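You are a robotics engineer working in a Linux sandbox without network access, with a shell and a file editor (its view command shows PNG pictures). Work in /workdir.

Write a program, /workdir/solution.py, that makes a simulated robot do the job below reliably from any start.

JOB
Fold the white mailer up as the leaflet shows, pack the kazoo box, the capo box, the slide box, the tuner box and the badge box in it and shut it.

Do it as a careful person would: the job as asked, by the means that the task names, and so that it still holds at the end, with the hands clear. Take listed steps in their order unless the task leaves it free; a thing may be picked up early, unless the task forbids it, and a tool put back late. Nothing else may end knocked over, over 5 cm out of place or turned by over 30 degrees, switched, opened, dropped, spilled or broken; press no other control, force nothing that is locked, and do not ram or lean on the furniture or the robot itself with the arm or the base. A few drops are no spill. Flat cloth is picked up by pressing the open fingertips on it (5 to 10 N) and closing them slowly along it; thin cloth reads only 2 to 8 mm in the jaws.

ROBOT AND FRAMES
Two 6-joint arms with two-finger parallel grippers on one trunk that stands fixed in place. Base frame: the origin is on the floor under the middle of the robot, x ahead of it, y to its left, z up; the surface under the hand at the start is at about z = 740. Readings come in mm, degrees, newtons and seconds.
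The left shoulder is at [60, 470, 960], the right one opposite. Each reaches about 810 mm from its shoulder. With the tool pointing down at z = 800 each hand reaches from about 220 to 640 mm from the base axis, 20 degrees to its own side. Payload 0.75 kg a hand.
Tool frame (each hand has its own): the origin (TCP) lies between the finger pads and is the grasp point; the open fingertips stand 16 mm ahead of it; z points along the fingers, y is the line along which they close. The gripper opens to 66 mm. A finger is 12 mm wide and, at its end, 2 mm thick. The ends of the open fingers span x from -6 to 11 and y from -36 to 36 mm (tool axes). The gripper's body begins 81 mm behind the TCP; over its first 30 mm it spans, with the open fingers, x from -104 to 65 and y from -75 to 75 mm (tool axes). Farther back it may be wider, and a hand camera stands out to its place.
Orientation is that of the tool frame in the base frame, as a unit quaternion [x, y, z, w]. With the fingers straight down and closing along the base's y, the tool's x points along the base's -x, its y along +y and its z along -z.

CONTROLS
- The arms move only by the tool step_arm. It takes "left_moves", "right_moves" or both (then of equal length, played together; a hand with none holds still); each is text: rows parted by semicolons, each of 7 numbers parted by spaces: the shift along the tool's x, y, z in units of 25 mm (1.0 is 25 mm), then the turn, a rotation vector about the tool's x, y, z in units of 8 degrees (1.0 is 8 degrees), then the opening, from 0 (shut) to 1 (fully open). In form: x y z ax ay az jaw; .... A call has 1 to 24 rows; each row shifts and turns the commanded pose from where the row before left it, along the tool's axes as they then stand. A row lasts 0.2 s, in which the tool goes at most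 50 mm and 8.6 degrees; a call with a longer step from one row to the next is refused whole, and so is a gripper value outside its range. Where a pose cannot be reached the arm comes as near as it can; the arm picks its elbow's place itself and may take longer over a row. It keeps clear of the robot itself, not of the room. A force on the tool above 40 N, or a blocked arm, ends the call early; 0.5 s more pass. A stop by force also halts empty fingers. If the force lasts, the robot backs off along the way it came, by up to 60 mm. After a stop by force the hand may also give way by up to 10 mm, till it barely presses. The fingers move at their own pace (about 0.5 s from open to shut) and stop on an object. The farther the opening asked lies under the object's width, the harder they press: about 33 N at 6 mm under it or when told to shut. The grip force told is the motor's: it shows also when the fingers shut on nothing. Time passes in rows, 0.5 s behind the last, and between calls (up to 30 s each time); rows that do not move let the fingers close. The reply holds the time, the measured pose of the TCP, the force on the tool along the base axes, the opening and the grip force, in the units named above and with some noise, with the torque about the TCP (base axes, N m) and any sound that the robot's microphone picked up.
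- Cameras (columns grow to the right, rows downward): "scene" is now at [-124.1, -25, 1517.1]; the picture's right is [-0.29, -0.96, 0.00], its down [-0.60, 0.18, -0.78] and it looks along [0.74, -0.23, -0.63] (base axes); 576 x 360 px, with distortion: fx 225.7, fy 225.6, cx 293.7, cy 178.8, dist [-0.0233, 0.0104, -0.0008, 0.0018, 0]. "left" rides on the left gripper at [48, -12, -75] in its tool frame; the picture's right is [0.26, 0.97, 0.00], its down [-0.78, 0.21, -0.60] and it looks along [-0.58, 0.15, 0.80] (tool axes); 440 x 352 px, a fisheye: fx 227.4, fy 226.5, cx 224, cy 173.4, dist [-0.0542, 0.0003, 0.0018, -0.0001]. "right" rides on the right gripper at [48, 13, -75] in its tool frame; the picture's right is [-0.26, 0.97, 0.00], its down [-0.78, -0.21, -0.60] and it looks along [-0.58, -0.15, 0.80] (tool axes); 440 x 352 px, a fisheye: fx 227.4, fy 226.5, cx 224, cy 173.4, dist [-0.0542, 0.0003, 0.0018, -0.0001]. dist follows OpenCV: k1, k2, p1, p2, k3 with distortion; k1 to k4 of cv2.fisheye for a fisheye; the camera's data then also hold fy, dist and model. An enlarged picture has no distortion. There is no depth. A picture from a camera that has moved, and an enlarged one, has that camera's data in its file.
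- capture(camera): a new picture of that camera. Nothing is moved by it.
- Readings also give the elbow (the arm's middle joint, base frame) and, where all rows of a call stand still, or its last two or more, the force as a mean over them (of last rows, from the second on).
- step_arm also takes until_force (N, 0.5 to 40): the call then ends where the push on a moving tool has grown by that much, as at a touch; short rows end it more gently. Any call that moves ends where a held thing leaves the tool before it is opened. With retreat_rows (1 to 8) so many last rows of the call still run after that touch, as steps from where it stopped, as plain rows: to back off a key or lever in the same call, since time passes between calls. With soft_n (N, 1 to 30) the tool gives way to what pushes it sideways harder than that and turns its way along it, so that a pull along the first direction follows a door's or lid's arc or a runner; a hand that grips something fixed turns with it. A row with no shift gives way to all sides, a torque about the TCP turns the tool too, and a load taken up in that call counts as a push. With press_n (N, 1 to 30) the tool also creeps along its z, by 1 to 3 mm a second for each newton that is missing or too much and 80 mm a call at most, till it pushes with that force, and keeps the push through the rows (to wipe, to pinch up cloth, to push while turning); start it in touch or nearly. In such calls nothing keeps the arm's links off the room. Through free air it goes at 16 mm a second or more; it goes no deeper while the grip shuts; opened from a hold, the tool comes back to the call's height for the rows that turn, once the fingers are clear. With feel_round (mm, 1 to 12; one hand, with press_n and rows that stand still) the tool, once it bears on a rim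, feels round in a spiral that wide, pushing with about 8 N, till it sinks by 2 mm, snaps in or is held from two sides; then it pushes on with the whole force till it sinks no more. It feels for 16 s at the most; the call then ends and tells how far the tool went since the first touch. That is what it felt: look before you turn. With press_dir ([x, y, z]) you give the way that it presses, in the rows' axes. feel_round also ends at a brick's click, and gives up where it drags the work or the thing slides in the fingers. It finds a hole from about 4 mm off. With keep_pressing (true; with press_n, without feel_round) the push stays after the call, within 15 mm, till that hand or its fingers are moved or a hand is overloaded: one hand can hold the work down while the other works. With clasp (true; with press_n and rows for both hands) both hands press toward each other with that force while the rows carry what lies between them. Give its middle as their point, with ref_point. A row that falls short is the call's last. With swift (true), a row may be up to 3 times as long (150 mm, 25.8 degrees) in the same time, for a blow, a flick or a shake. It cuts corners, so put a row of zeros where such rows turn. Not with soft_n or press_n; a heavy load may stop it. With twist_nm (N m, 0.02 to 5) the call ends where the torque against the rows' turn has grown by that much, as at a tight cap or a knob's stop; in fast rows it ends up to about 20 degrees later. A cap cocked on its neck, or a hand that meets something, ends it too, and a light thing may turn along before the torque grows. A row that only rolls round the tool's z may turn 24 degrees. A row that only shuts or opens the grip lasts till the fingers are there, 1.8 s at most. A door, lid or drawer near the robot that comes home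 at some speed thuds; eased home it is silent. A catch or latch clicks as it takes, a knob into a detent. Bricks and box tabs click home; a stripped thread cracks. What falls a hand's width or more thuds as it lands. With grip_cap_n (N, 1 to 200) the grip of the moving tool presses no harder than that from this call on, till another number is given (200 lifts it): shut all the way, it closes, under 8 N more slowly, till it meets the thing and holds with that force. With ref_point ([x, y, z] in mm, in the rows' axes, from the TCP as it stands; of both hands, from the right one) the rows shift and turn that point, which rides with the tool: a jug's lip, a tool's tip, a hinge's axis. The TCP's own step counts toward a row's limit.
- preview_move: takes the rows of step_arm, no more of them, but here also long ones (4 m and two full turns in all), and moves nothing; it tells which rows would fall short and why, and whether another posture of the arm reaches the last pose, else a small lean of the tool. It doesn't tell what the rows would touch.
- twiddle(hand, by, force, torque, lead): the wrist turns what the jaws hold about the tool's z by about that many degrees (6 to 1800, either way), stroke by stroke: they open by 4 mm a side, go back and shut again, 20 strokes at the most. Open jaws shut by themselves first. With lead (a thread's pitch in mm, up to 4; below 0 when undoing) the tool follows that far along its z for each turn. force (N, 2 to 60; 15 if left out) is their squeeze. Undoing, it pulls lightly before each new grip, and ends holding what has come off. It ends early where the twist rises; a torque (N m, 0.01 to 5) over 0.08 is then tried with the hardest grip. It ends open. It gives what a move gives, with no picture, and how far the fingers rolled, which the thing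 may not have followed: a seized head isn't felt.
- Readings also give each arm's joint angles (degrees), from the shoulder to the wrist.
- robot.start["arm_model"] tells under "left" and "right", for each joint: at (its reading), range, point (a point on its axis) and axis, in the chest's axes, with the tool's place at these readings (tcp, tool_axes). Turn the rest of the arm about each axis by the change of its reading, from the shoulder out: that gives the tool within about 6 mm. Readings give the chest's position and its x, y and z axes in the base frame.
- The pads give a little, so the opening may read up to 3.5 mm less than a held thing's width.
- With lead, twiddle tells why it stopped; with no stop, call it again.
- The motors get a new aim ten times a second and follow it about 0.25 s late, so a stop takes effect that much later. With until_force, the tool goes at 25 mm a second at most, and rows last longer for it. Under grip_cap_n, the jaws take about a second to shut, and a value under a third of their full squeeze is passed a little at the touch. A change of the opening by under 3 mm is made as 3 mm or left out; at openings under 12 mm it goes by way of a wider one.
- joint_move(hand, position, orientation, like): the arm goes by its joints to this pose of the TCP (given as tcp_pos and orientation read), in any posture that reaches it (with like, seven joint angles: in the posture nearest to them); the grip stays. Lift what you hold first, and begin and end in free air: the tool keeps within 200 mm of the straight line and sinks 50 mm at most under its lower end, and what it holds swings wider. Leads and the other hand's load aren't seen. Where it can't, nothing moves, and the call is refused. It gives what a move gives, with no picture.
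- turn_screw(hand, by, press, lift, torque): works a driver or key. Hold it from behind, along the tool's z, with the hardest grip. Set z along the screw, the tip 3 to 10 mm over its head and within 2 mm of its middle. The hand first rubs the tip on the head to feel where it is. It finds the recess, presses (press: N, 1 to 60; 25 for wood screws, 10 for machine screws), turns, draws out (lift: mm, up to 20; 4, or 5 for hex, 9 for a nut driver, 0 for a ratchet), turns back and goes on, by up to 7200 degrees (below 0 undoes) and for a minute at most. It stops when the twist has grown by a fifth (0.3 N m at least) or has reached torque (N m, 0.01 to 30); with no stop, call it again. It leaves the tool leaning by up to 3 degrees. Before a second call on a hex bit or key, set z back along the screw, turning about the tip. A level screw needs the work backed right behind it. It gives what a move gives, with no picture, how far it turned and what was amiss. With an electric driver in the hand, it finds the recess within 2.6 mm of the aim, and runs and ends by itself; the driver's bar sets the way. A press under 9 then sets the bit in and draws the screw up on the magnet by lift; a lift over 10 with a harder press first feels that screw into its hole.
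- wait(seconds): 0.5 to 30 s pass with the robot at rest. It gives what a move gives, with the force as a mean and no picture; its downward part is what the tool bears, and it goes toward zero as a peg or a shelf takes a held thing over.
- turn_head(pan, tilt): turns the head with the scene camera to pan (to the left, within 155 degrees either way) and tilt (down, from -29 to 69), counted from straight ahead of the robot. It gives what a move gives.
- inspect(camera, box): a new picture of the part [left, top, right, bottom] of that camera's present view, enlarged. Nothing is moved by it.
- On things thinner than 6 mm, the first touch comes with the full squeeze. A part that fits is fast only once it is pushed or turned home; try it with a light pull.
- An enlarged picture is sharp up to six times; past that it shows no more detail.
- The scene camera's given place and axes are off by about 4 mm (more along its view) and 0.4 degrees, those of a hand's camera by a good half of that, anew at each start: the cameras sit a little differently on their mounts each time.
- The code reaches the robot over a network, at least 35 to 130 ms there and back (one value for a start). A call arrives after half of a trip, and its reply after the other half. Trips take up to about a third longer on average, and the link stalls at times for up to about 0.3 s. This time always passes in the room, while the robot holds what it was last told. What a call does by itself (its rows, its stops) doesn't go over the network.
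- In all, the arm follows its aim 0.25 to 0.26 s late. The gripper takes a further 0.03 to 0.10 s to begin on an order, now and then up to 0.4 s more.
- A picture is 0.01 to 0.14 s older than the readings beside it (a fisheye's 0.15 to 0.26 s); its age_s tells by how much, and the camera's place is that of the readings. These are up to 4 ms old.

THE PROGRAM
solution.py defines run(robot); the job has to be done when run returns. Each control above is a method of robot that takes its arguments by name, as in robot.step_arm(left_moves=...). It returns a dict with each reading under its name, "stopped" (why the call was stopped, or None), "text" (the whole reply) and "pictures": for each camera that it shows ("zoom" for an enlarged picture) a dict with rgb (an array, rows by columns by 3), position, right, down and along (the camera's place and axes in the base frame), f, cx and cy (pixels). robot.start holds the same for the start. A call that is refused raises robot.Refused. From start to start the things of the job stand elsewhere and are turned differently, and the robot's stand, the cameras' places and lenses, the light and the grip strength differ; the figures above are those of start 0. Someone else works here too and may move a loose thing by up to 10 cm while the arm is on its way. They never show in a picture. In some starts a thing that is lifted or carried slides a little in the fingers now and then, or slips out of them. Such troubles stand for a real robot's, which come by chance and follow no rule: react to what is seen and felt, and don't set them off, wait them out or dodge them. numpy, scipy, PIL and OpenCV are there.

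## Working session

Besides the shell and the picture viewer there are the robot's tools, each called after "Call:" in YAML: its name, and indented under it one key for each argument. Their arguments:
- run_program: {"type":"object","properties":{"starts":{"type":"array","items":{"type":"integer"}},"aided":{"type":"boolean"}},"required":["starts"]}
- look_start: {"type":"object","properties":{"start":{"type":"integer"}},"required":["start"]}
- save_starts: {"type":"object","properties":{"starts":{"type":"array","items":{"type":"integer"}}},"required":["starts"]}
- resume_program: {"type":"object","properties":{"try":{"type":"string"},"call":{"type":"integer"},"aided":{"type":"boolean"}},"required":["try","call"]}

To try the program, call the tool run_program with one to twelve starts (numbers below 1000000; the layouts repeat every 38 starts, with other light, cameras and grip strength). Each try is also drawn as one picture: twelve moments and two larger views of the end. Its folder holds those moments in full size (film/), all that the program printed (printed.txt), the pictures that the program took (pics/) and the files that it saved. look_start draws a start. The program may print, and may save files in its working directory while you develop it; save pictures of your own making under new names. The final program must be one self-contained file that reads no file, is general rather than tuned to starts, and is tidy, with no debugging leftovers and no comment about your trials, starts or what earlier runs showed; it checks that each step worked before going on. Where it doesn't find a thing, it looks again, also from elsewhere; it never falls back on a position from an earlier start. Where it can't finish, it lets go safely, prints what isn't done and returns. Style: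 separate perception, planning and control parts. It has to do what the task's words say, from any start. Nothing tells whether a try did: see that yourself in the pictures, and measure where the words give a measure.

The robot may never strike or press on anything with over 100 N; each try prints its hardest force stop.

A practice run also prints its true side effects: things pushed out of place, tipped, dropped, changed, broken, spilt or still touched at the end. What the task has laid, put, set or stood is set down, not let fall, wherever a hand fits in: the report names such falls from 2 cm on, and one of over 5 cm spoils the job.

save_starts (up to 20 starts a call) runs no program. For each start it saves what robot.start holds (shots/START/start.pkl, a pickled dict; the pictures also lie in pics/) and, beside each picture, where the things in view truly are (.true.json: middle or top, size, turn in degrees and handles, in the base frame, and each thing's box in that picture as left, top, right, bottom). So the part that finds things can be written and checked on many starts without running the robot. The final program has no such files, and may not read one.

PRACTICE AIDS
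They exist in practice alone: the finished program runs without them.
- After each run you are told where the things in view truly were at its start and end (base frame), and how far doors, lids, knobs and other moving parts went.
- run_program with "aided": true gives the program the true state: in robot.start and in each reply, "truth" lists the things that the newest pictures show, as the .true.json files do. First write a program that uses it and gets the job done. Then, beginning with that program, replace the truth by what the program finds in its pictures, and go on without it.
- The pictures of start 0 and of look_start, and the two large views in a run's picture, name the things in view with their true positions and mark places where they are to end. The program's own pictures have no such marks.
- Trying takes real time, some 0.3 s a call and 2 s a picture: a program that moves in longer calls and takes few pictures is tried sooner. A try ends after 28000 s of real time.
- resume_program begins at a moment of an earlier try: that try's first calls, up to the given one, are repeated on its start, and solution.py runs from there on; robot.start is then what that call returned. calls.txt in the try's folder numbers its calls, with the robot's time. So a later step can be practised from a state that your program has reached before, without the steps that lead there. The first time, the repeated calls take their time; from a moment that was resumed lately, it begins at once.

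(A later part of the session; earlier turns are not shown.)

View /workdir/view/a.png

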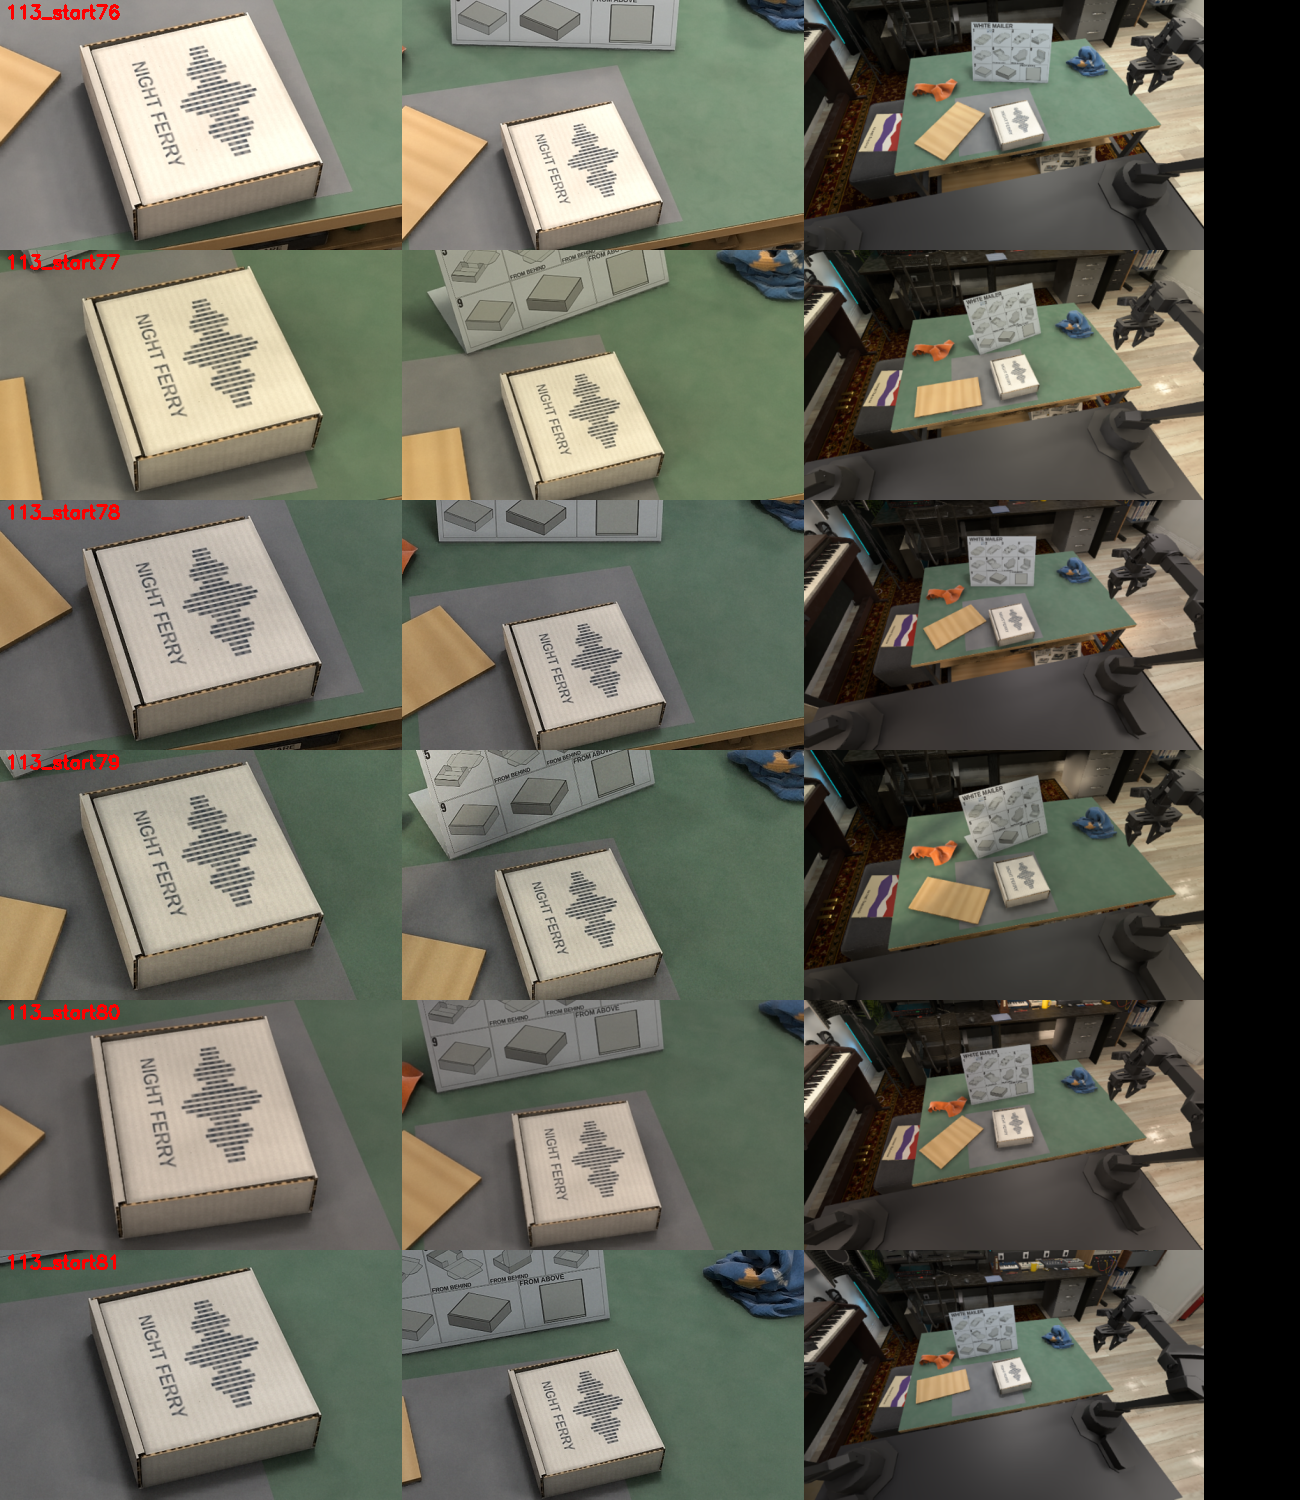

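Call:
run_program:
  starts: [82,84,85,87,94,97,100]

```text
start 82: the program ran to its end; ended at 1978 s after 1197 calls; force stops 1, the hardest at 45 N; side effects: none; picture: runs/114_start82/film.png
truly, at the start (base frame, mm): white mailer middle [302.0, -416.0, 741.0], turned 156.0 degrees; kazoo box middle [217.0, 66.0, 760.0], turned 102.0 degrees; white mailer inside top [301.0, -418.0, 743.0], turned 156.0 degrees; capo box middle [289.0, 77.0, 759.0], turned 95.0 degrees; slide box middle [361.0, 88.0, 761.0], turned 104.0 degrees; tuner box middle [444.0, 56.0, 760.0], turned 96.0 degrees; badge box middle [430.0, 143.0, 758.0], turned 103.0 degrees; order board middle [333.0, 84.0, 744.0], turned 99.0 degrees; mailer leaflet middle [619.0, -315.0, 873.0], turned -74.0 degrees; white mailer left front ear middle [471.0, -363.0, 741.0], turned to -0.0 degrees (shut 90.0, open 0.0); white mailer left side middle [423.0, -471.0, 741.0], turned to 0.0 degrees (shut 90.0, open 0.0); white mailer front wall middle [350.0, -308.0, 741.0], turned to -0.0 degrees (shut 90.0, open 0.0); white mailer wall top middle [362.0, -281.0, 741.0], turned to -0.0 degrees (shut 90.0, open 0.0); white mailer inner wall middle [374.0, -254.0, 741.0], turned to 0.0 degrees (shut 90.0, open 0.0); white mailer left back ear middle [375.0, -578.0, 741.0], turned to 0.0 degrees (shut 90.0, open 0.0); white mailer back wall middle [253.0, -524.0, 741.0], turned to -0.0 degrees (shut 90.0, open 0.0)
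truly, at the end (base frame, mm): white mailer inside top [368.0, -232.0, 743.0], turned -180.0 degrees; badge box middle [373.0, -195.0, 752.0], turned -90.0 degrees; white mailer back wall middle [369.0, -323.0, 768.0], turned to 89.3 degrees (shut 90.0, open 0.0); white mailer lid middle [368.0, -236.0, 792.0], turned to 92.2 degrees (shut 90.0, open 0.0); white mailer right lid wing middle [267.0, -234.0, 771.0], turned to 90.7 degrees (shut 90.0, open 0.0); white mailer right side middle [262.0, -231.0, 768.0], turned to 89.4 degrees (shut 90.0, open 0.0)
truly, parts that move: white mailer left front ear turns from 90 (shut) to 0 (open) degrees: -0 at the start, -22 to 122.9 on the way, 89.6 at the end; white mailer left side turns from 90 (shut) to 0 (open) degrees: 0 at the start, 0 to 146.9 on the way, 89.4 at the end; white mailer front wall turns from 90 (shut) to 0 (open) degrees: -0 at the start, -0 to 90.7 on the way, 89.5 at the end; white mailer wall top turns from 90 (shut) to 0 (open) degrees: -0 at the start, -0.1 to 96.2 on the way, 80.8 at the end; white mailer inner wall turns from 90 (shut) to 0 (open) degrees: 0 at the start, 0 to 109.6 on the way, 98.3 at the end; white mailer left back ear turns from 90 (shut) to 0 (open) degrees: 0 at the start, -22.1 to 130.8 on the way, 89.6 at the end; white mailer back wall turns from 90 (shut) to 0 (open) degrees: -0 at the start, -0.5 to 90.5 on the way, 89.3 at the end; white mailer right side turns from 90 (shut) to 0 (open) degrees: 0 at the start, 0 to 147.7 on the way, 89.4 at the end
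Setback: the near wall stands at 0 degrees only.
The mailer is folded, packed and shut.

start 84: the program ran to its end; ended at 1765 s after 1053 calls; force stops 0; side effects: none; picture: runs/114_start84/film.png
truly, at the start (base frame, mm): white mailer middle [407.0, -175.0, 741.0], turned 165.0 degrees; kazoo box middle [258.0, 251.0, 760.0], turned 105.0 degrees; white mailer inside top [407.0, -177.0, 743.0], turned 165.0 degrees; capo box middle [330.0, 266.0, 759.0], turned 98.0 degrees; slide box middle [401.0, 280.0, 761.0], turned 107.0 degrees; tuner box middle [485.0, 253.0, 760.0], turned 99.0 degrees; badge box middle [468.0, 339.0, 758.0], turned 106.0 degrees; white mailer right front ear middle [309.0, -28.0, 741.0], turned to -0.0 degrees (shut 90.0, open 0.0); white mailer right side middle [279.0, -141.0, 741.0], turned to 0.0 degrees (shut 90.0, open 0.0); order board middle [374.0, 275.0, 744.0], turned 102.0 degrees; white mailer front wall middle [438.0, -61.0, 741.0], turned to -0.0 degrees (shut 90.0, open 0.0); white mailer wall top middle [445.0, -32.0, 741.0], turned to -0.0 degrees (shut 90.0, open 0.0); white mailer inner wall middle [453.0, -4.0, 741.0], turned to -0.0 degrees (shut 90.0, open 0.0); white mailer right back ear middle [249.0, -255.0, 741.0], turned to 0.0 degrees (shut 90.0, open 0.0); white mailer back wall middle [377.0, -289.0, 741.0], turned to -0.0 degrees (shut 90.0, open 0.0); white mailer left front ear middle [566.0, -96.0, 741.0], turned to -0.0 degrees (shut 90.0, open 0.0)
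truly, at the end (base frame, mm): white mailer inside top [433.0, -187.0, 743.0], turned -177.0 degrees; badge box middle [434.0, -148.0, 752.0], turned -86.0 degrees; white mailer back wall middle [438.0, -276.0, 768.0], turned to 90.0 degrees (shut 90.0, open 0.0); order board middle [374.0, 275.0, 744.0], turned 102.0 degrees
truly, parts that move: white mailer right front ear turns from 90 (shut) to 0 (open) degrees: -0 at the start, -19.6 to 122.3 on the way, 89.6 at the end; white mailer right side turns from 90 (shut) to 0 (open) degrees: 0 at the start, 0 to 145.5 on the way, 89.5 at the end; white mailer front wall turns from 90 (shut) to 0 (open) degrees: -0 at the start, -0 to 90.7 on the way, 89.5 at the end; white mailer wall top turns from 90 (shut) to 0 (open) degrees: -0 at the start, -0 to 97.4 on the way, 80.9 at the end; white mailer inner wall turns from 90 (shut) to 0 (open) degrees: -0 at the start, -0 to 109.6 on the way, 98.2 at the end; white mailer right back ear turns from 90 (shut) to 0 (open) degrees: 0 at the start, -19.8 to 122.4 on the way, 89.7 at the end; white mailer back wall turns from 90 (shut) to 0 (open) degrees: -0 at the start, -0.7 to 90.5 on the way, 90 at the end; white mailer left front ear turns from 90 (shut) to 0 (open) degrees: -0 at the start, -20.7 to 124.4 on the way, 89.6 at the end
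The mailer is folded, packed and shut.

start 85: the program ran to its end; ended at 1741 s after 1021 calls; force stops 0; side effects: none; picture: runs/114_start85/film.png
truly, at the start (base frame, mm): white mailer middle [436.0, -202.0, 741.0], turned 164.0 degrees; kazoo box middle [454.0, 289.0, 760.0], turned -10.0 degrees; white mailer inside top [435.0, -204.0, 743.0], turned 164.0 degrees; capo box middle [437.0, 218.0, 759.0], turned -17.0 degrees; slide box middle [421.0, 147.0, 761.0], turned -8.0 degrees; tuner box middle [361.0, 81.0, 760.0], turned -16.0 degrees; badge box middle [447.0, 62.0, 758.0], turned -9.0 degrees; order board middle [427.0, 174.0, 744.0], turned -13.0 degrees; white mailer right side middle [308.0, -166.0, 741.0], turned to 0.0 degrees (shut 90.0, open 0.0); white mailer right front ear middle [340.0, -53.0, 741.0], turned to -0.0 degrees (shut 90.0, open 0.0); white mailer right back ear middle [276.0, -279.0, 741.0], turned to 0.0 degrees (shut 90.0, open 0.0); white mailer front wall middle [468.0, -89.0, 741.0], turned to -0.0 degrees (shut 90.0, open 0.0); white mailer wall top middle [476.0, -60.0, 741.0], turned to -0.0 degrees (shut 90.0, open 0.0); white mailer inner wall middle [484.0, -32.0, 741.0], turned to -0.0 degrees (shut 90.0, open 0.0); white mailer back wall middle [404.0, -316.0, 741.0], turned to -0.0 degrees (shut 90.0, open 0.0); white mailer right lid wing middle [254.0, -395.0, 741.0], turned to 0.0 degrees (shut 90.0, open 0.0)
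truly, at the end (base frame, mm): white mailer middle [477.0, -139.0, 741.0], turned -169.0 degrees; slide box middle [424.0, -194.0, 755.0], turned -77.0 degrees; tuner box middle [413.0, -120.0, 754.0], turned -78.0 degrees; badge box middle [475.0, -101.0, 752.0], turned 11.0 degrees
truly, parts that move: white mailer right side turns from 90 (shut) to 0 (open) degrees: 0 at the start, 0 to 147 on the way, 89.4 at the end; white mailer right front ear turns from 90 (shut) to 0 (open) degrees: -0 at the start, -22.3 to 129.9 on the way, 89.6 at the end; white mailer right back ear turns from 90 (shut) to 0 (open) degrees: 0 at the start, -22.4 to 125.5 on the way, 89.8 at the end; white mailer front wall turns from 90 (shut) to 0 (open) degrees: -0 at the start, -0 to 90.6 on the way, 89.6 at the end; white mailer wall top turns from 90 (shut) to 0 (open) degrees: -0 at the start, -0.1 to 96.9 on the way, 80.2 at the end; white mailer inner wall turns from 90 (shut) to 0 (open) degrees: -0 at the start, -0 to 107 on the way, 99 at the end; white mailer back wall turns from 90 (shut) to 0 (open) degrees: -0 at the start, -0.7 to 90.5 on the way, 90.2 at the end; white mailer right lid wing turns from 90 (shut) to 0 (open) degrees: 0 at the start, 0 to 168 on the way, 89.4 at the end
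The mailer is folded, packed and shut.

start 87: the program ran to its end; ended at 1879 s after 1116 calls; force stops 2, the hardest at 40 N; side effects: none; picture: runs/114_start87/film.png
truly, at the start (base frame, mm): white mailer middle [455.0, -205.0, 741.0], turned 173.0 degrees; kazoo box middle [346.0, 183.0, 760.0], turned 79.0 degrees; white mailer inside top [455.0, -206.0, 743.0], turned 173.0 degrees; capo box middle [417.0, 166.0, 759.0], turned 72.0 degrees; slide box middle [488.0, 149.0, 761.0], turned 81.0 degrees; tuner box middle [553.0, 89.0, 760.0], turned 73.0 degrees; badge box middle [573.0, 174.0, 758.0], turned 80.0 degrees; white mailer right front ear middle [338.0, -71.0, 741.0], turned to -0.0 degrees (shut 90.0, open 0.0); white mailer right side middle [323.0, -188.0, 741.0], turned to 0.0 degrees (shut 90.0, open 0.0); order board middle [461.0, 156.0, 744.0], turned 76.0 degrees; white mailer front wall middle [470.0, -87.0, 741.0], turned to -0.0 degrees (shut 90.0, open 0.0); white mailer wall top middle [474.0, -58.0, 741.0], turned to -0.0 degrees (shut 90.0, open 0.0); white mailer inner wall middle [478.0, -29.0, 741.0], turned to -0.0 degrees (shut 90.0, open 0.0); white mailer right back ear middle [309.0, -304.0, 741.0], turned to 0.0 degrees (shut 90.0, open 0.0); white mailer back wall middle [440.0, -322.0, 741.0], turned to -0.0 degrees (shut 90.0, open 0.0); white mailer left front ear middle [602.0, -105.0, 741.0], turned to -0.0 degrees (shut 90.0, open 0.0)
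truly, at the end (base frame, mm): white mailer inside top [431.0, -178.0, 743.0], turned 178.0 degrees; badge box middle [438.0, -138.0, 752.0], turned -3.0 degrees; white mailer back wall middle [428.0, -268.0, 768.0], turned to 87.7 degrees (shut 90.0, open 0.0)
truly, parts that move: white mailer right front ear turns from 90 (shut) to 0 (open) degrees: -0 at the start, -22.2 to 125.7 on the way, 89.6 at the end; white mailer right side turns from 90 (shut) to 0 (open) degrees: 0 at the start, 0 to 145.4 on the way, 89.6 at the end; white mailer front wall turns from 90 (shut) to 0 (open) degrees: -0 at the start, -0 to 90.6 on the way, 89.5 at the end; white mailer wall top turns from 90 (shut) to 0 (open) degrees: -0 at the start, -0.1 to 97.4 on the way, 80.8 at the end; white mailer inner wall turns from 90 (shut) to 0 (open) degrees: -0 at the start, -0 to 109.4 on the way, 98.4 at the end; white mailer right back ear turns from 90 (shut) to 0 (open) degrees: 0 at the start, -22.4 to 127 on the way, 89.5 at the end; white mailer back wall turns from 90 (shut) to 0 (open) degrees: -0 at the start, -0.6 to 90.5 on the way, 87.7 at the end; white mailer left front ear turns from 90 (shut) to 0 (open) degrees: -0 at the start, -17.5 to 125.6 on the way, 89.6 at the end
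Setback: the slide box has been moved.
Setback: the slide box is not held.
The mailer is folded, packed and shut.

start 94: the program ran to its end; ended at 1768 s after 1039 calls; force stops 1, the hardest at 43 N; side effects: none; picture: runs/114_start94/film.png
truly, at the start (base frame, mm): white mailer middle [484.0, -317.0, 741.0], turned -168.0 degrees; kazoo box middle [333.0, 42.0, 760.0], turned 99.0 degrees; white mailer inside top [484.0, -319.0, 743.0], turned -168.0 degrees; capo box middle [405.0, 50.0, 759.0], turned 92.0 degrees; slide box middle [478.0, 58.0, 761.0], turned 101.0 degrees; tuner box middle [559.0, 23.0, 760.0], turned 93.0 degrees; badge box middle [549.0, 110.0, 758.0], turned 100.0 degrees; white mailer right side middle [353.0, -345.0, 741.0], turned to 0.0 degrees (shut 90.0, open 0.0); white mailer front wall middle [459.0, -201.0, 741.0], turned to -0.0 degrees (shut 90.0, open 0.0); white mailer right front ear middle [329.0, -230.0, 741.0], turned to -0.0 degrees (shut 90.0, open 0.0); white mailer wall top middle [453.0, -172.0, 741.0], turned to -0.0 degrees (shut 90.0, open 0.0); white mailer back wall middle [508.0, -433.0, 741.0], turned to -0.0 degrees (shut 90.0, open 0.0); white mailer right back ear middle [378.0, -460.0, 741.0], turned to 0.0 degrees (shut 90.0, open 0.0); order board middle [450.0, 55.0, 744.0], turned 96.0 degrees; white mailer inner wall middle [447.0, -143.0, 741.0], turned to -0.0 degrees (shut 90.0, open 0.0); white mailer left side middle [614.0, -289.0, 741.0], turned to 0.0 degrees (shut 90.0, open 0.0)
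truly, at the end (base frame, mm): badge box middle [437.0, -158.0, 752.0], turned -86.0 degrees; white mailer back wall middle [442.0, -289.0, 768.0], turned to 90.2 degrees (shut 90.0, open 0.0); white mailer right lid wing middle [334.0, -207.0, 771.0], turned to 89.8 degrees (shut 90.0, open 0.0); white mailer right side middle [329.0, -206.0, 768.0], turned to 89.4 degrees (shut 90.0, open 0.0)
truly, parts that move: white mailer right side turns from 90 (shut) to 0 (open) degrees: 0 at the start, 0 to 144.9 on the way, 89.4 at the end; white mailer front wall turns from 90 (shut) to 0 (open) degrees: -0 at the start, -0 to 90.6 on the way, 89.5 at the end; white mailer right front ear turns from 90 (shut) to 0 (open) degrees: -0 at the start, -19.9 to 130.4 on the way, 89.6 at the end; white mailer wall top turns from 90 (shut) to 0 (open) degrees: -0 at the start, -0.1 to 96.8 on the way, 80.4 at the end; white mailer back wall turns from 90 (shut) to 0 (open) degrees: -0 at the start, -0.8 to 90.5 on the way, 90.2 at the end; white mailer right back ear turns from 90 (shut) to 0 (open) degrees: 0 at the start, -20 to 127.7 on the way, 89.8 at the end; white mailer inner wall turns from 90 (shut) to 0 (open) degrees: -0 at the start, -0 to 109.5 on the way, 98.7 at the end; white mailer left side turns from 90 (shut) to 0 (open) degrees: 0 at the start, 0 to 143 on the way, 89.4 at the end
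Setback: the badge box has been moved.
The mailer is folded, packed and shut.

start 97: the program ran to its end; ended at 1346 s after 838 calls; force stops 1, the hardest at 40 N; side effects: none; picture: runs/114_start97/film.png
truly, at the start (base frame, mm): white mailer middle [374.0, -350.0, 741.0], turned 154.0 degrees; kazoo box middle [401.0, 201.0, 760.0], turned 9.0 degrees; white mailer inside top [373.0, -352.0, 743.0], turned 154.0 degrees; capo box middle [408.0, 129.0, 759.0], turned 2.0 degrees; slide box middle [415.0, 56.0, 761.0], turned 11.0 degrees; tuner box middle [379.0, -25.0, 760.0], turned 3.0 degrees; badge box middle [467.0, -16.0, 758.0], turned 10.0 degrees; white mailer wall top middle [438.0, -217.0, 741.0], turned to -0.0 degrees (shut 90.0, open 0.0); white mailer front wall middle [425.0, -244.0, 741.0], turned to -0.0 degrees (shut 90.0, open 0.0); white mailer inner wall middle [451.0, -190.0, 741.0], turned to -0.0 degrees (shut 90.0, open 0.0); white mailer right front ear middle [305.0, -186.0, 741.0], turned to -0.0 degrees (shut 90.0, open 0.0); white mailer left front ear middle [545.0, -302.0, 741.0], turned to -0.0 degrees (shut 90.0, open 0.0); mailer leaflet middle [670.0, -249.0, 873.0], turned -88.0 degrees; order board middle [412.0, 84.0, 744.0], turned 6.0 degrees; white mailer right side middle [254.0, -292.0, 741.0], turned to 0.0 degrees (shut 90.0, open 0.0); white mailer left side middle [494.0, -408.0, 741.0], turned to 0.0 degrees (shut 90.0, open 0.0)
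truly, at the end (base frame, mm): white mailer middle [364.0, -362.0, 742.0], turned -153.0 degrees; kazoo box middle [401.0, 201.0, 760.0], turned 9.0 degrees; white mailer inside top [365.0, -363.0, 743.0], turned -153.0 degrees; capo box middle [408.0, 129.0, 759.0], turned 2.0 degrees; slide box middle [415.0, 56.0, 761.0], turned 11.0 degrees; tuner box middle [379.0, -25.0, 760.0], turned 3.0 degrees; badge box middle [467.0, -16.0, 758.0], turned 10.0 degrees; white mailer right back ear middle [338.0, -483.0, 769.0], turned to 75.1 degrees (shut 90.0, open 0.0); white mailer right side middle [269.0, -411.0, 768.0], turned to 88.8 degrees (shut 90.0, open 0.0); white mailer right lid wing middle [362.0, -627.0, 742.0], turned to 1.2 degrees (shut 90.0, open 0.0); white mailer back wall middle [418.0, -467.0, 742.0], turned to -0.1 degrees (shut 90.0, open 0.0); white mailer right front ear middle [255.0, -319.0, 769.0], turned to 89.6 degrees (shut 90.0, open 0.0); white mailer lid middle [469.0, -568.0, 741.0], turned to 0.0 degrees (shut 90.0, open 0.0); white mailer wall top middle [324.0, -283.0, 795.0], turned to 79.5 degrees (shut 90.0, open 0.0); white mailer left back ear middle [478.0, -411.0, 769.0], turned to 76.2 degrees (shut 90.0, open 0.0); white mailer inner wall middle [326.0, -286.0, 770.0], turned to 99.6 degrees (shut 90.0, open 0.0)
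truly, parts that move: white mailer wall top turns from 90 (shut) to 0 (open) degrees: -0 at the start, -0.1 to 97.3 on the way, 79.5 at the end; white mailer front wall turns from 90 (shut) to 0 (open) degrees: -0 at the start, -0 to 90.7 on the way, 89.6 at the end; white mailer inner wall turns from 90 (shut) to 0 (open) degrees: -0 at the start, -0.1 to 108.3 on the way, 99.6 at the end; white mailer right front ear turns from 90 (shut) to 0 (open) degrees: -0 at the start, -26.5 to 129.9 on the way, 89.6 at the end; white mailer left front ear turns from 90 (shut) to 0 (open) degrees: -0 at the start, -15.6 to 124.9 on the way, 89.6 at the end; white mailer right side turns from 90 (shut) to 0 (open) degrees: 0 at the start, 0 to 148.2 on the way, 88.8 at the end; white mailer left side turns from 90 (shut) to 0 (open) degrees: 0 at the start, 0 to 143.1 on the way, 88.7 at the end; white mailer right back ear turns from 90 (shut) to 0 (open) degrees: 0 at the start, -26.7 to 128.9 on the way, 75.1 at the end
Setback: the far wall stands at 79 degrees only.
Setback: the near wing stands at -2 degrees only.
Setback: the near wing stands at -1 degrees only.
Setback: the near wing stands at -1 degrees only.
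Setback: the near wing stands at -1 degrees only.
Setback: the near wing stands at -0 degrees only.
Setback: the near wing stands at -0 degrees only.
Setback: the near wing stands at 0 degrees only.
Setback: the near wing stands at 1 degrees only.
Stopping: one attempt after the other has failed. Not done: near wing, flap, back wall, packing the kazoo box and the capo box and the slide box and the tuner box and the badge box, lid.

start 100: the program ran to its end; ended at 1838 s after 1086 calls; force stops 0; side effects: none; picture: runs/114_start100/film.png
truly, at the start (base frame, mm): white mailer middle [394.0, -132.0, 741.0], turned -165.0 degrees; kazoo box middle [549.0, 202.0, 760.0], turned -100.0 degrees; white mailer inside top [395.0, -134.0, 743.0], turned -165.0 degrees; capo box middle [478.0, 219.0, 759.0], turned -107.0 degrees; slide box middle [407.0, 236.0, 761.0], turned -98.0 degrees; tuner box middle [342.0, 297.0, 760.0], turned -106.0 degrees; badge box middle [322.0, 211.0, 758.0], turned -99.0 degrees; white mailer front wall middle [364.0, -18.0, 741.0], turned to -0.0 degrees (shut 90.0, open 0.0); white mailer wall top middle [357.0, 11.0, 741.0], turned to -0.0 degrees (shut 90.0, open 0.0); white mailer inner wall middle [349.0, 39.0, 741.0], turned to -0.0 degrees (shut 90.0, open 0.0); white mailer right front ear middle [236.0, -52.0, 741.0], turned to -0.0 degrees (shut 90.0, open 0.0); white mailer right side middle [265.0, -166.0, 741.0], turned to 0.0 degrees (shut 90.0, open 0.0); white mailer left front ear middle [493.0, 15.0, 741.0], turned to -0.0 degrees (shut 90.0, open 0.0); white mailer left side middle [523.0, -99.0, 741.0], turned to 0.0 degrees (shut 90.0, open 0.0); white mailer back wall middle [424.0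, -247.0, 741.0], turned to -0.0 degrees (shut 90.0, open 0.0); white mailer right back ear middle [295.0, -280.0, 741.0], turned to 0.0 degrees (shut 90.0, open 0.0)
truly, at the end (base frame, mm): badge box middle [455.0, -139.0, 752.0], turned 93.0 degrees; white mailer back wall middle [458.0, -270.0, 768.0], turned to 90.2 degrees (shut 90.0, open 0.0)
truly, parts that move: white mailer front wall turns from 90 (shut) to 0 (open) degrees: -0 at the start, -0 to 90.7 on the way, 89.6 at the end; white mailer wall top turns from 90 (shut) to 0 (open) degrees: -0 at the start, -0.1 to 97.3 on the way, 79.8 at the end; white mailer inner wall turns from 90 (shut) to 0 (open) degrees: -0 at the start, -0 to 110.1 on the way, 99.3 at the end; white mailer right front ear turns from 90 (shut) to 0 (open) degrees: -0 at the start, -23.5 to 130 on the way, 89.6 at the end; white mailer right side turns from 90 (shut) to 0 (open) degrees: 0 at the start, 0 to 147.6 on the way, 89.4 at the end; white mailer left front ear turns from 90 (shut) to 0 (open) degrees: -0 at the start, -35.9 to 140 on the way, 89.6 at the end; white mailer left side turns from 90 (shut) to 0 (open) degrees: 0 at the start, 0 to 149.8 on the way, 89.4 at the end; white mailer back wall turns from 90 (shut) to 0 (open) degrees: -0 at the start, -0.8 to 90.5 on the way, 90.2 at the end
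The mailer is folded, packed and shut.
```

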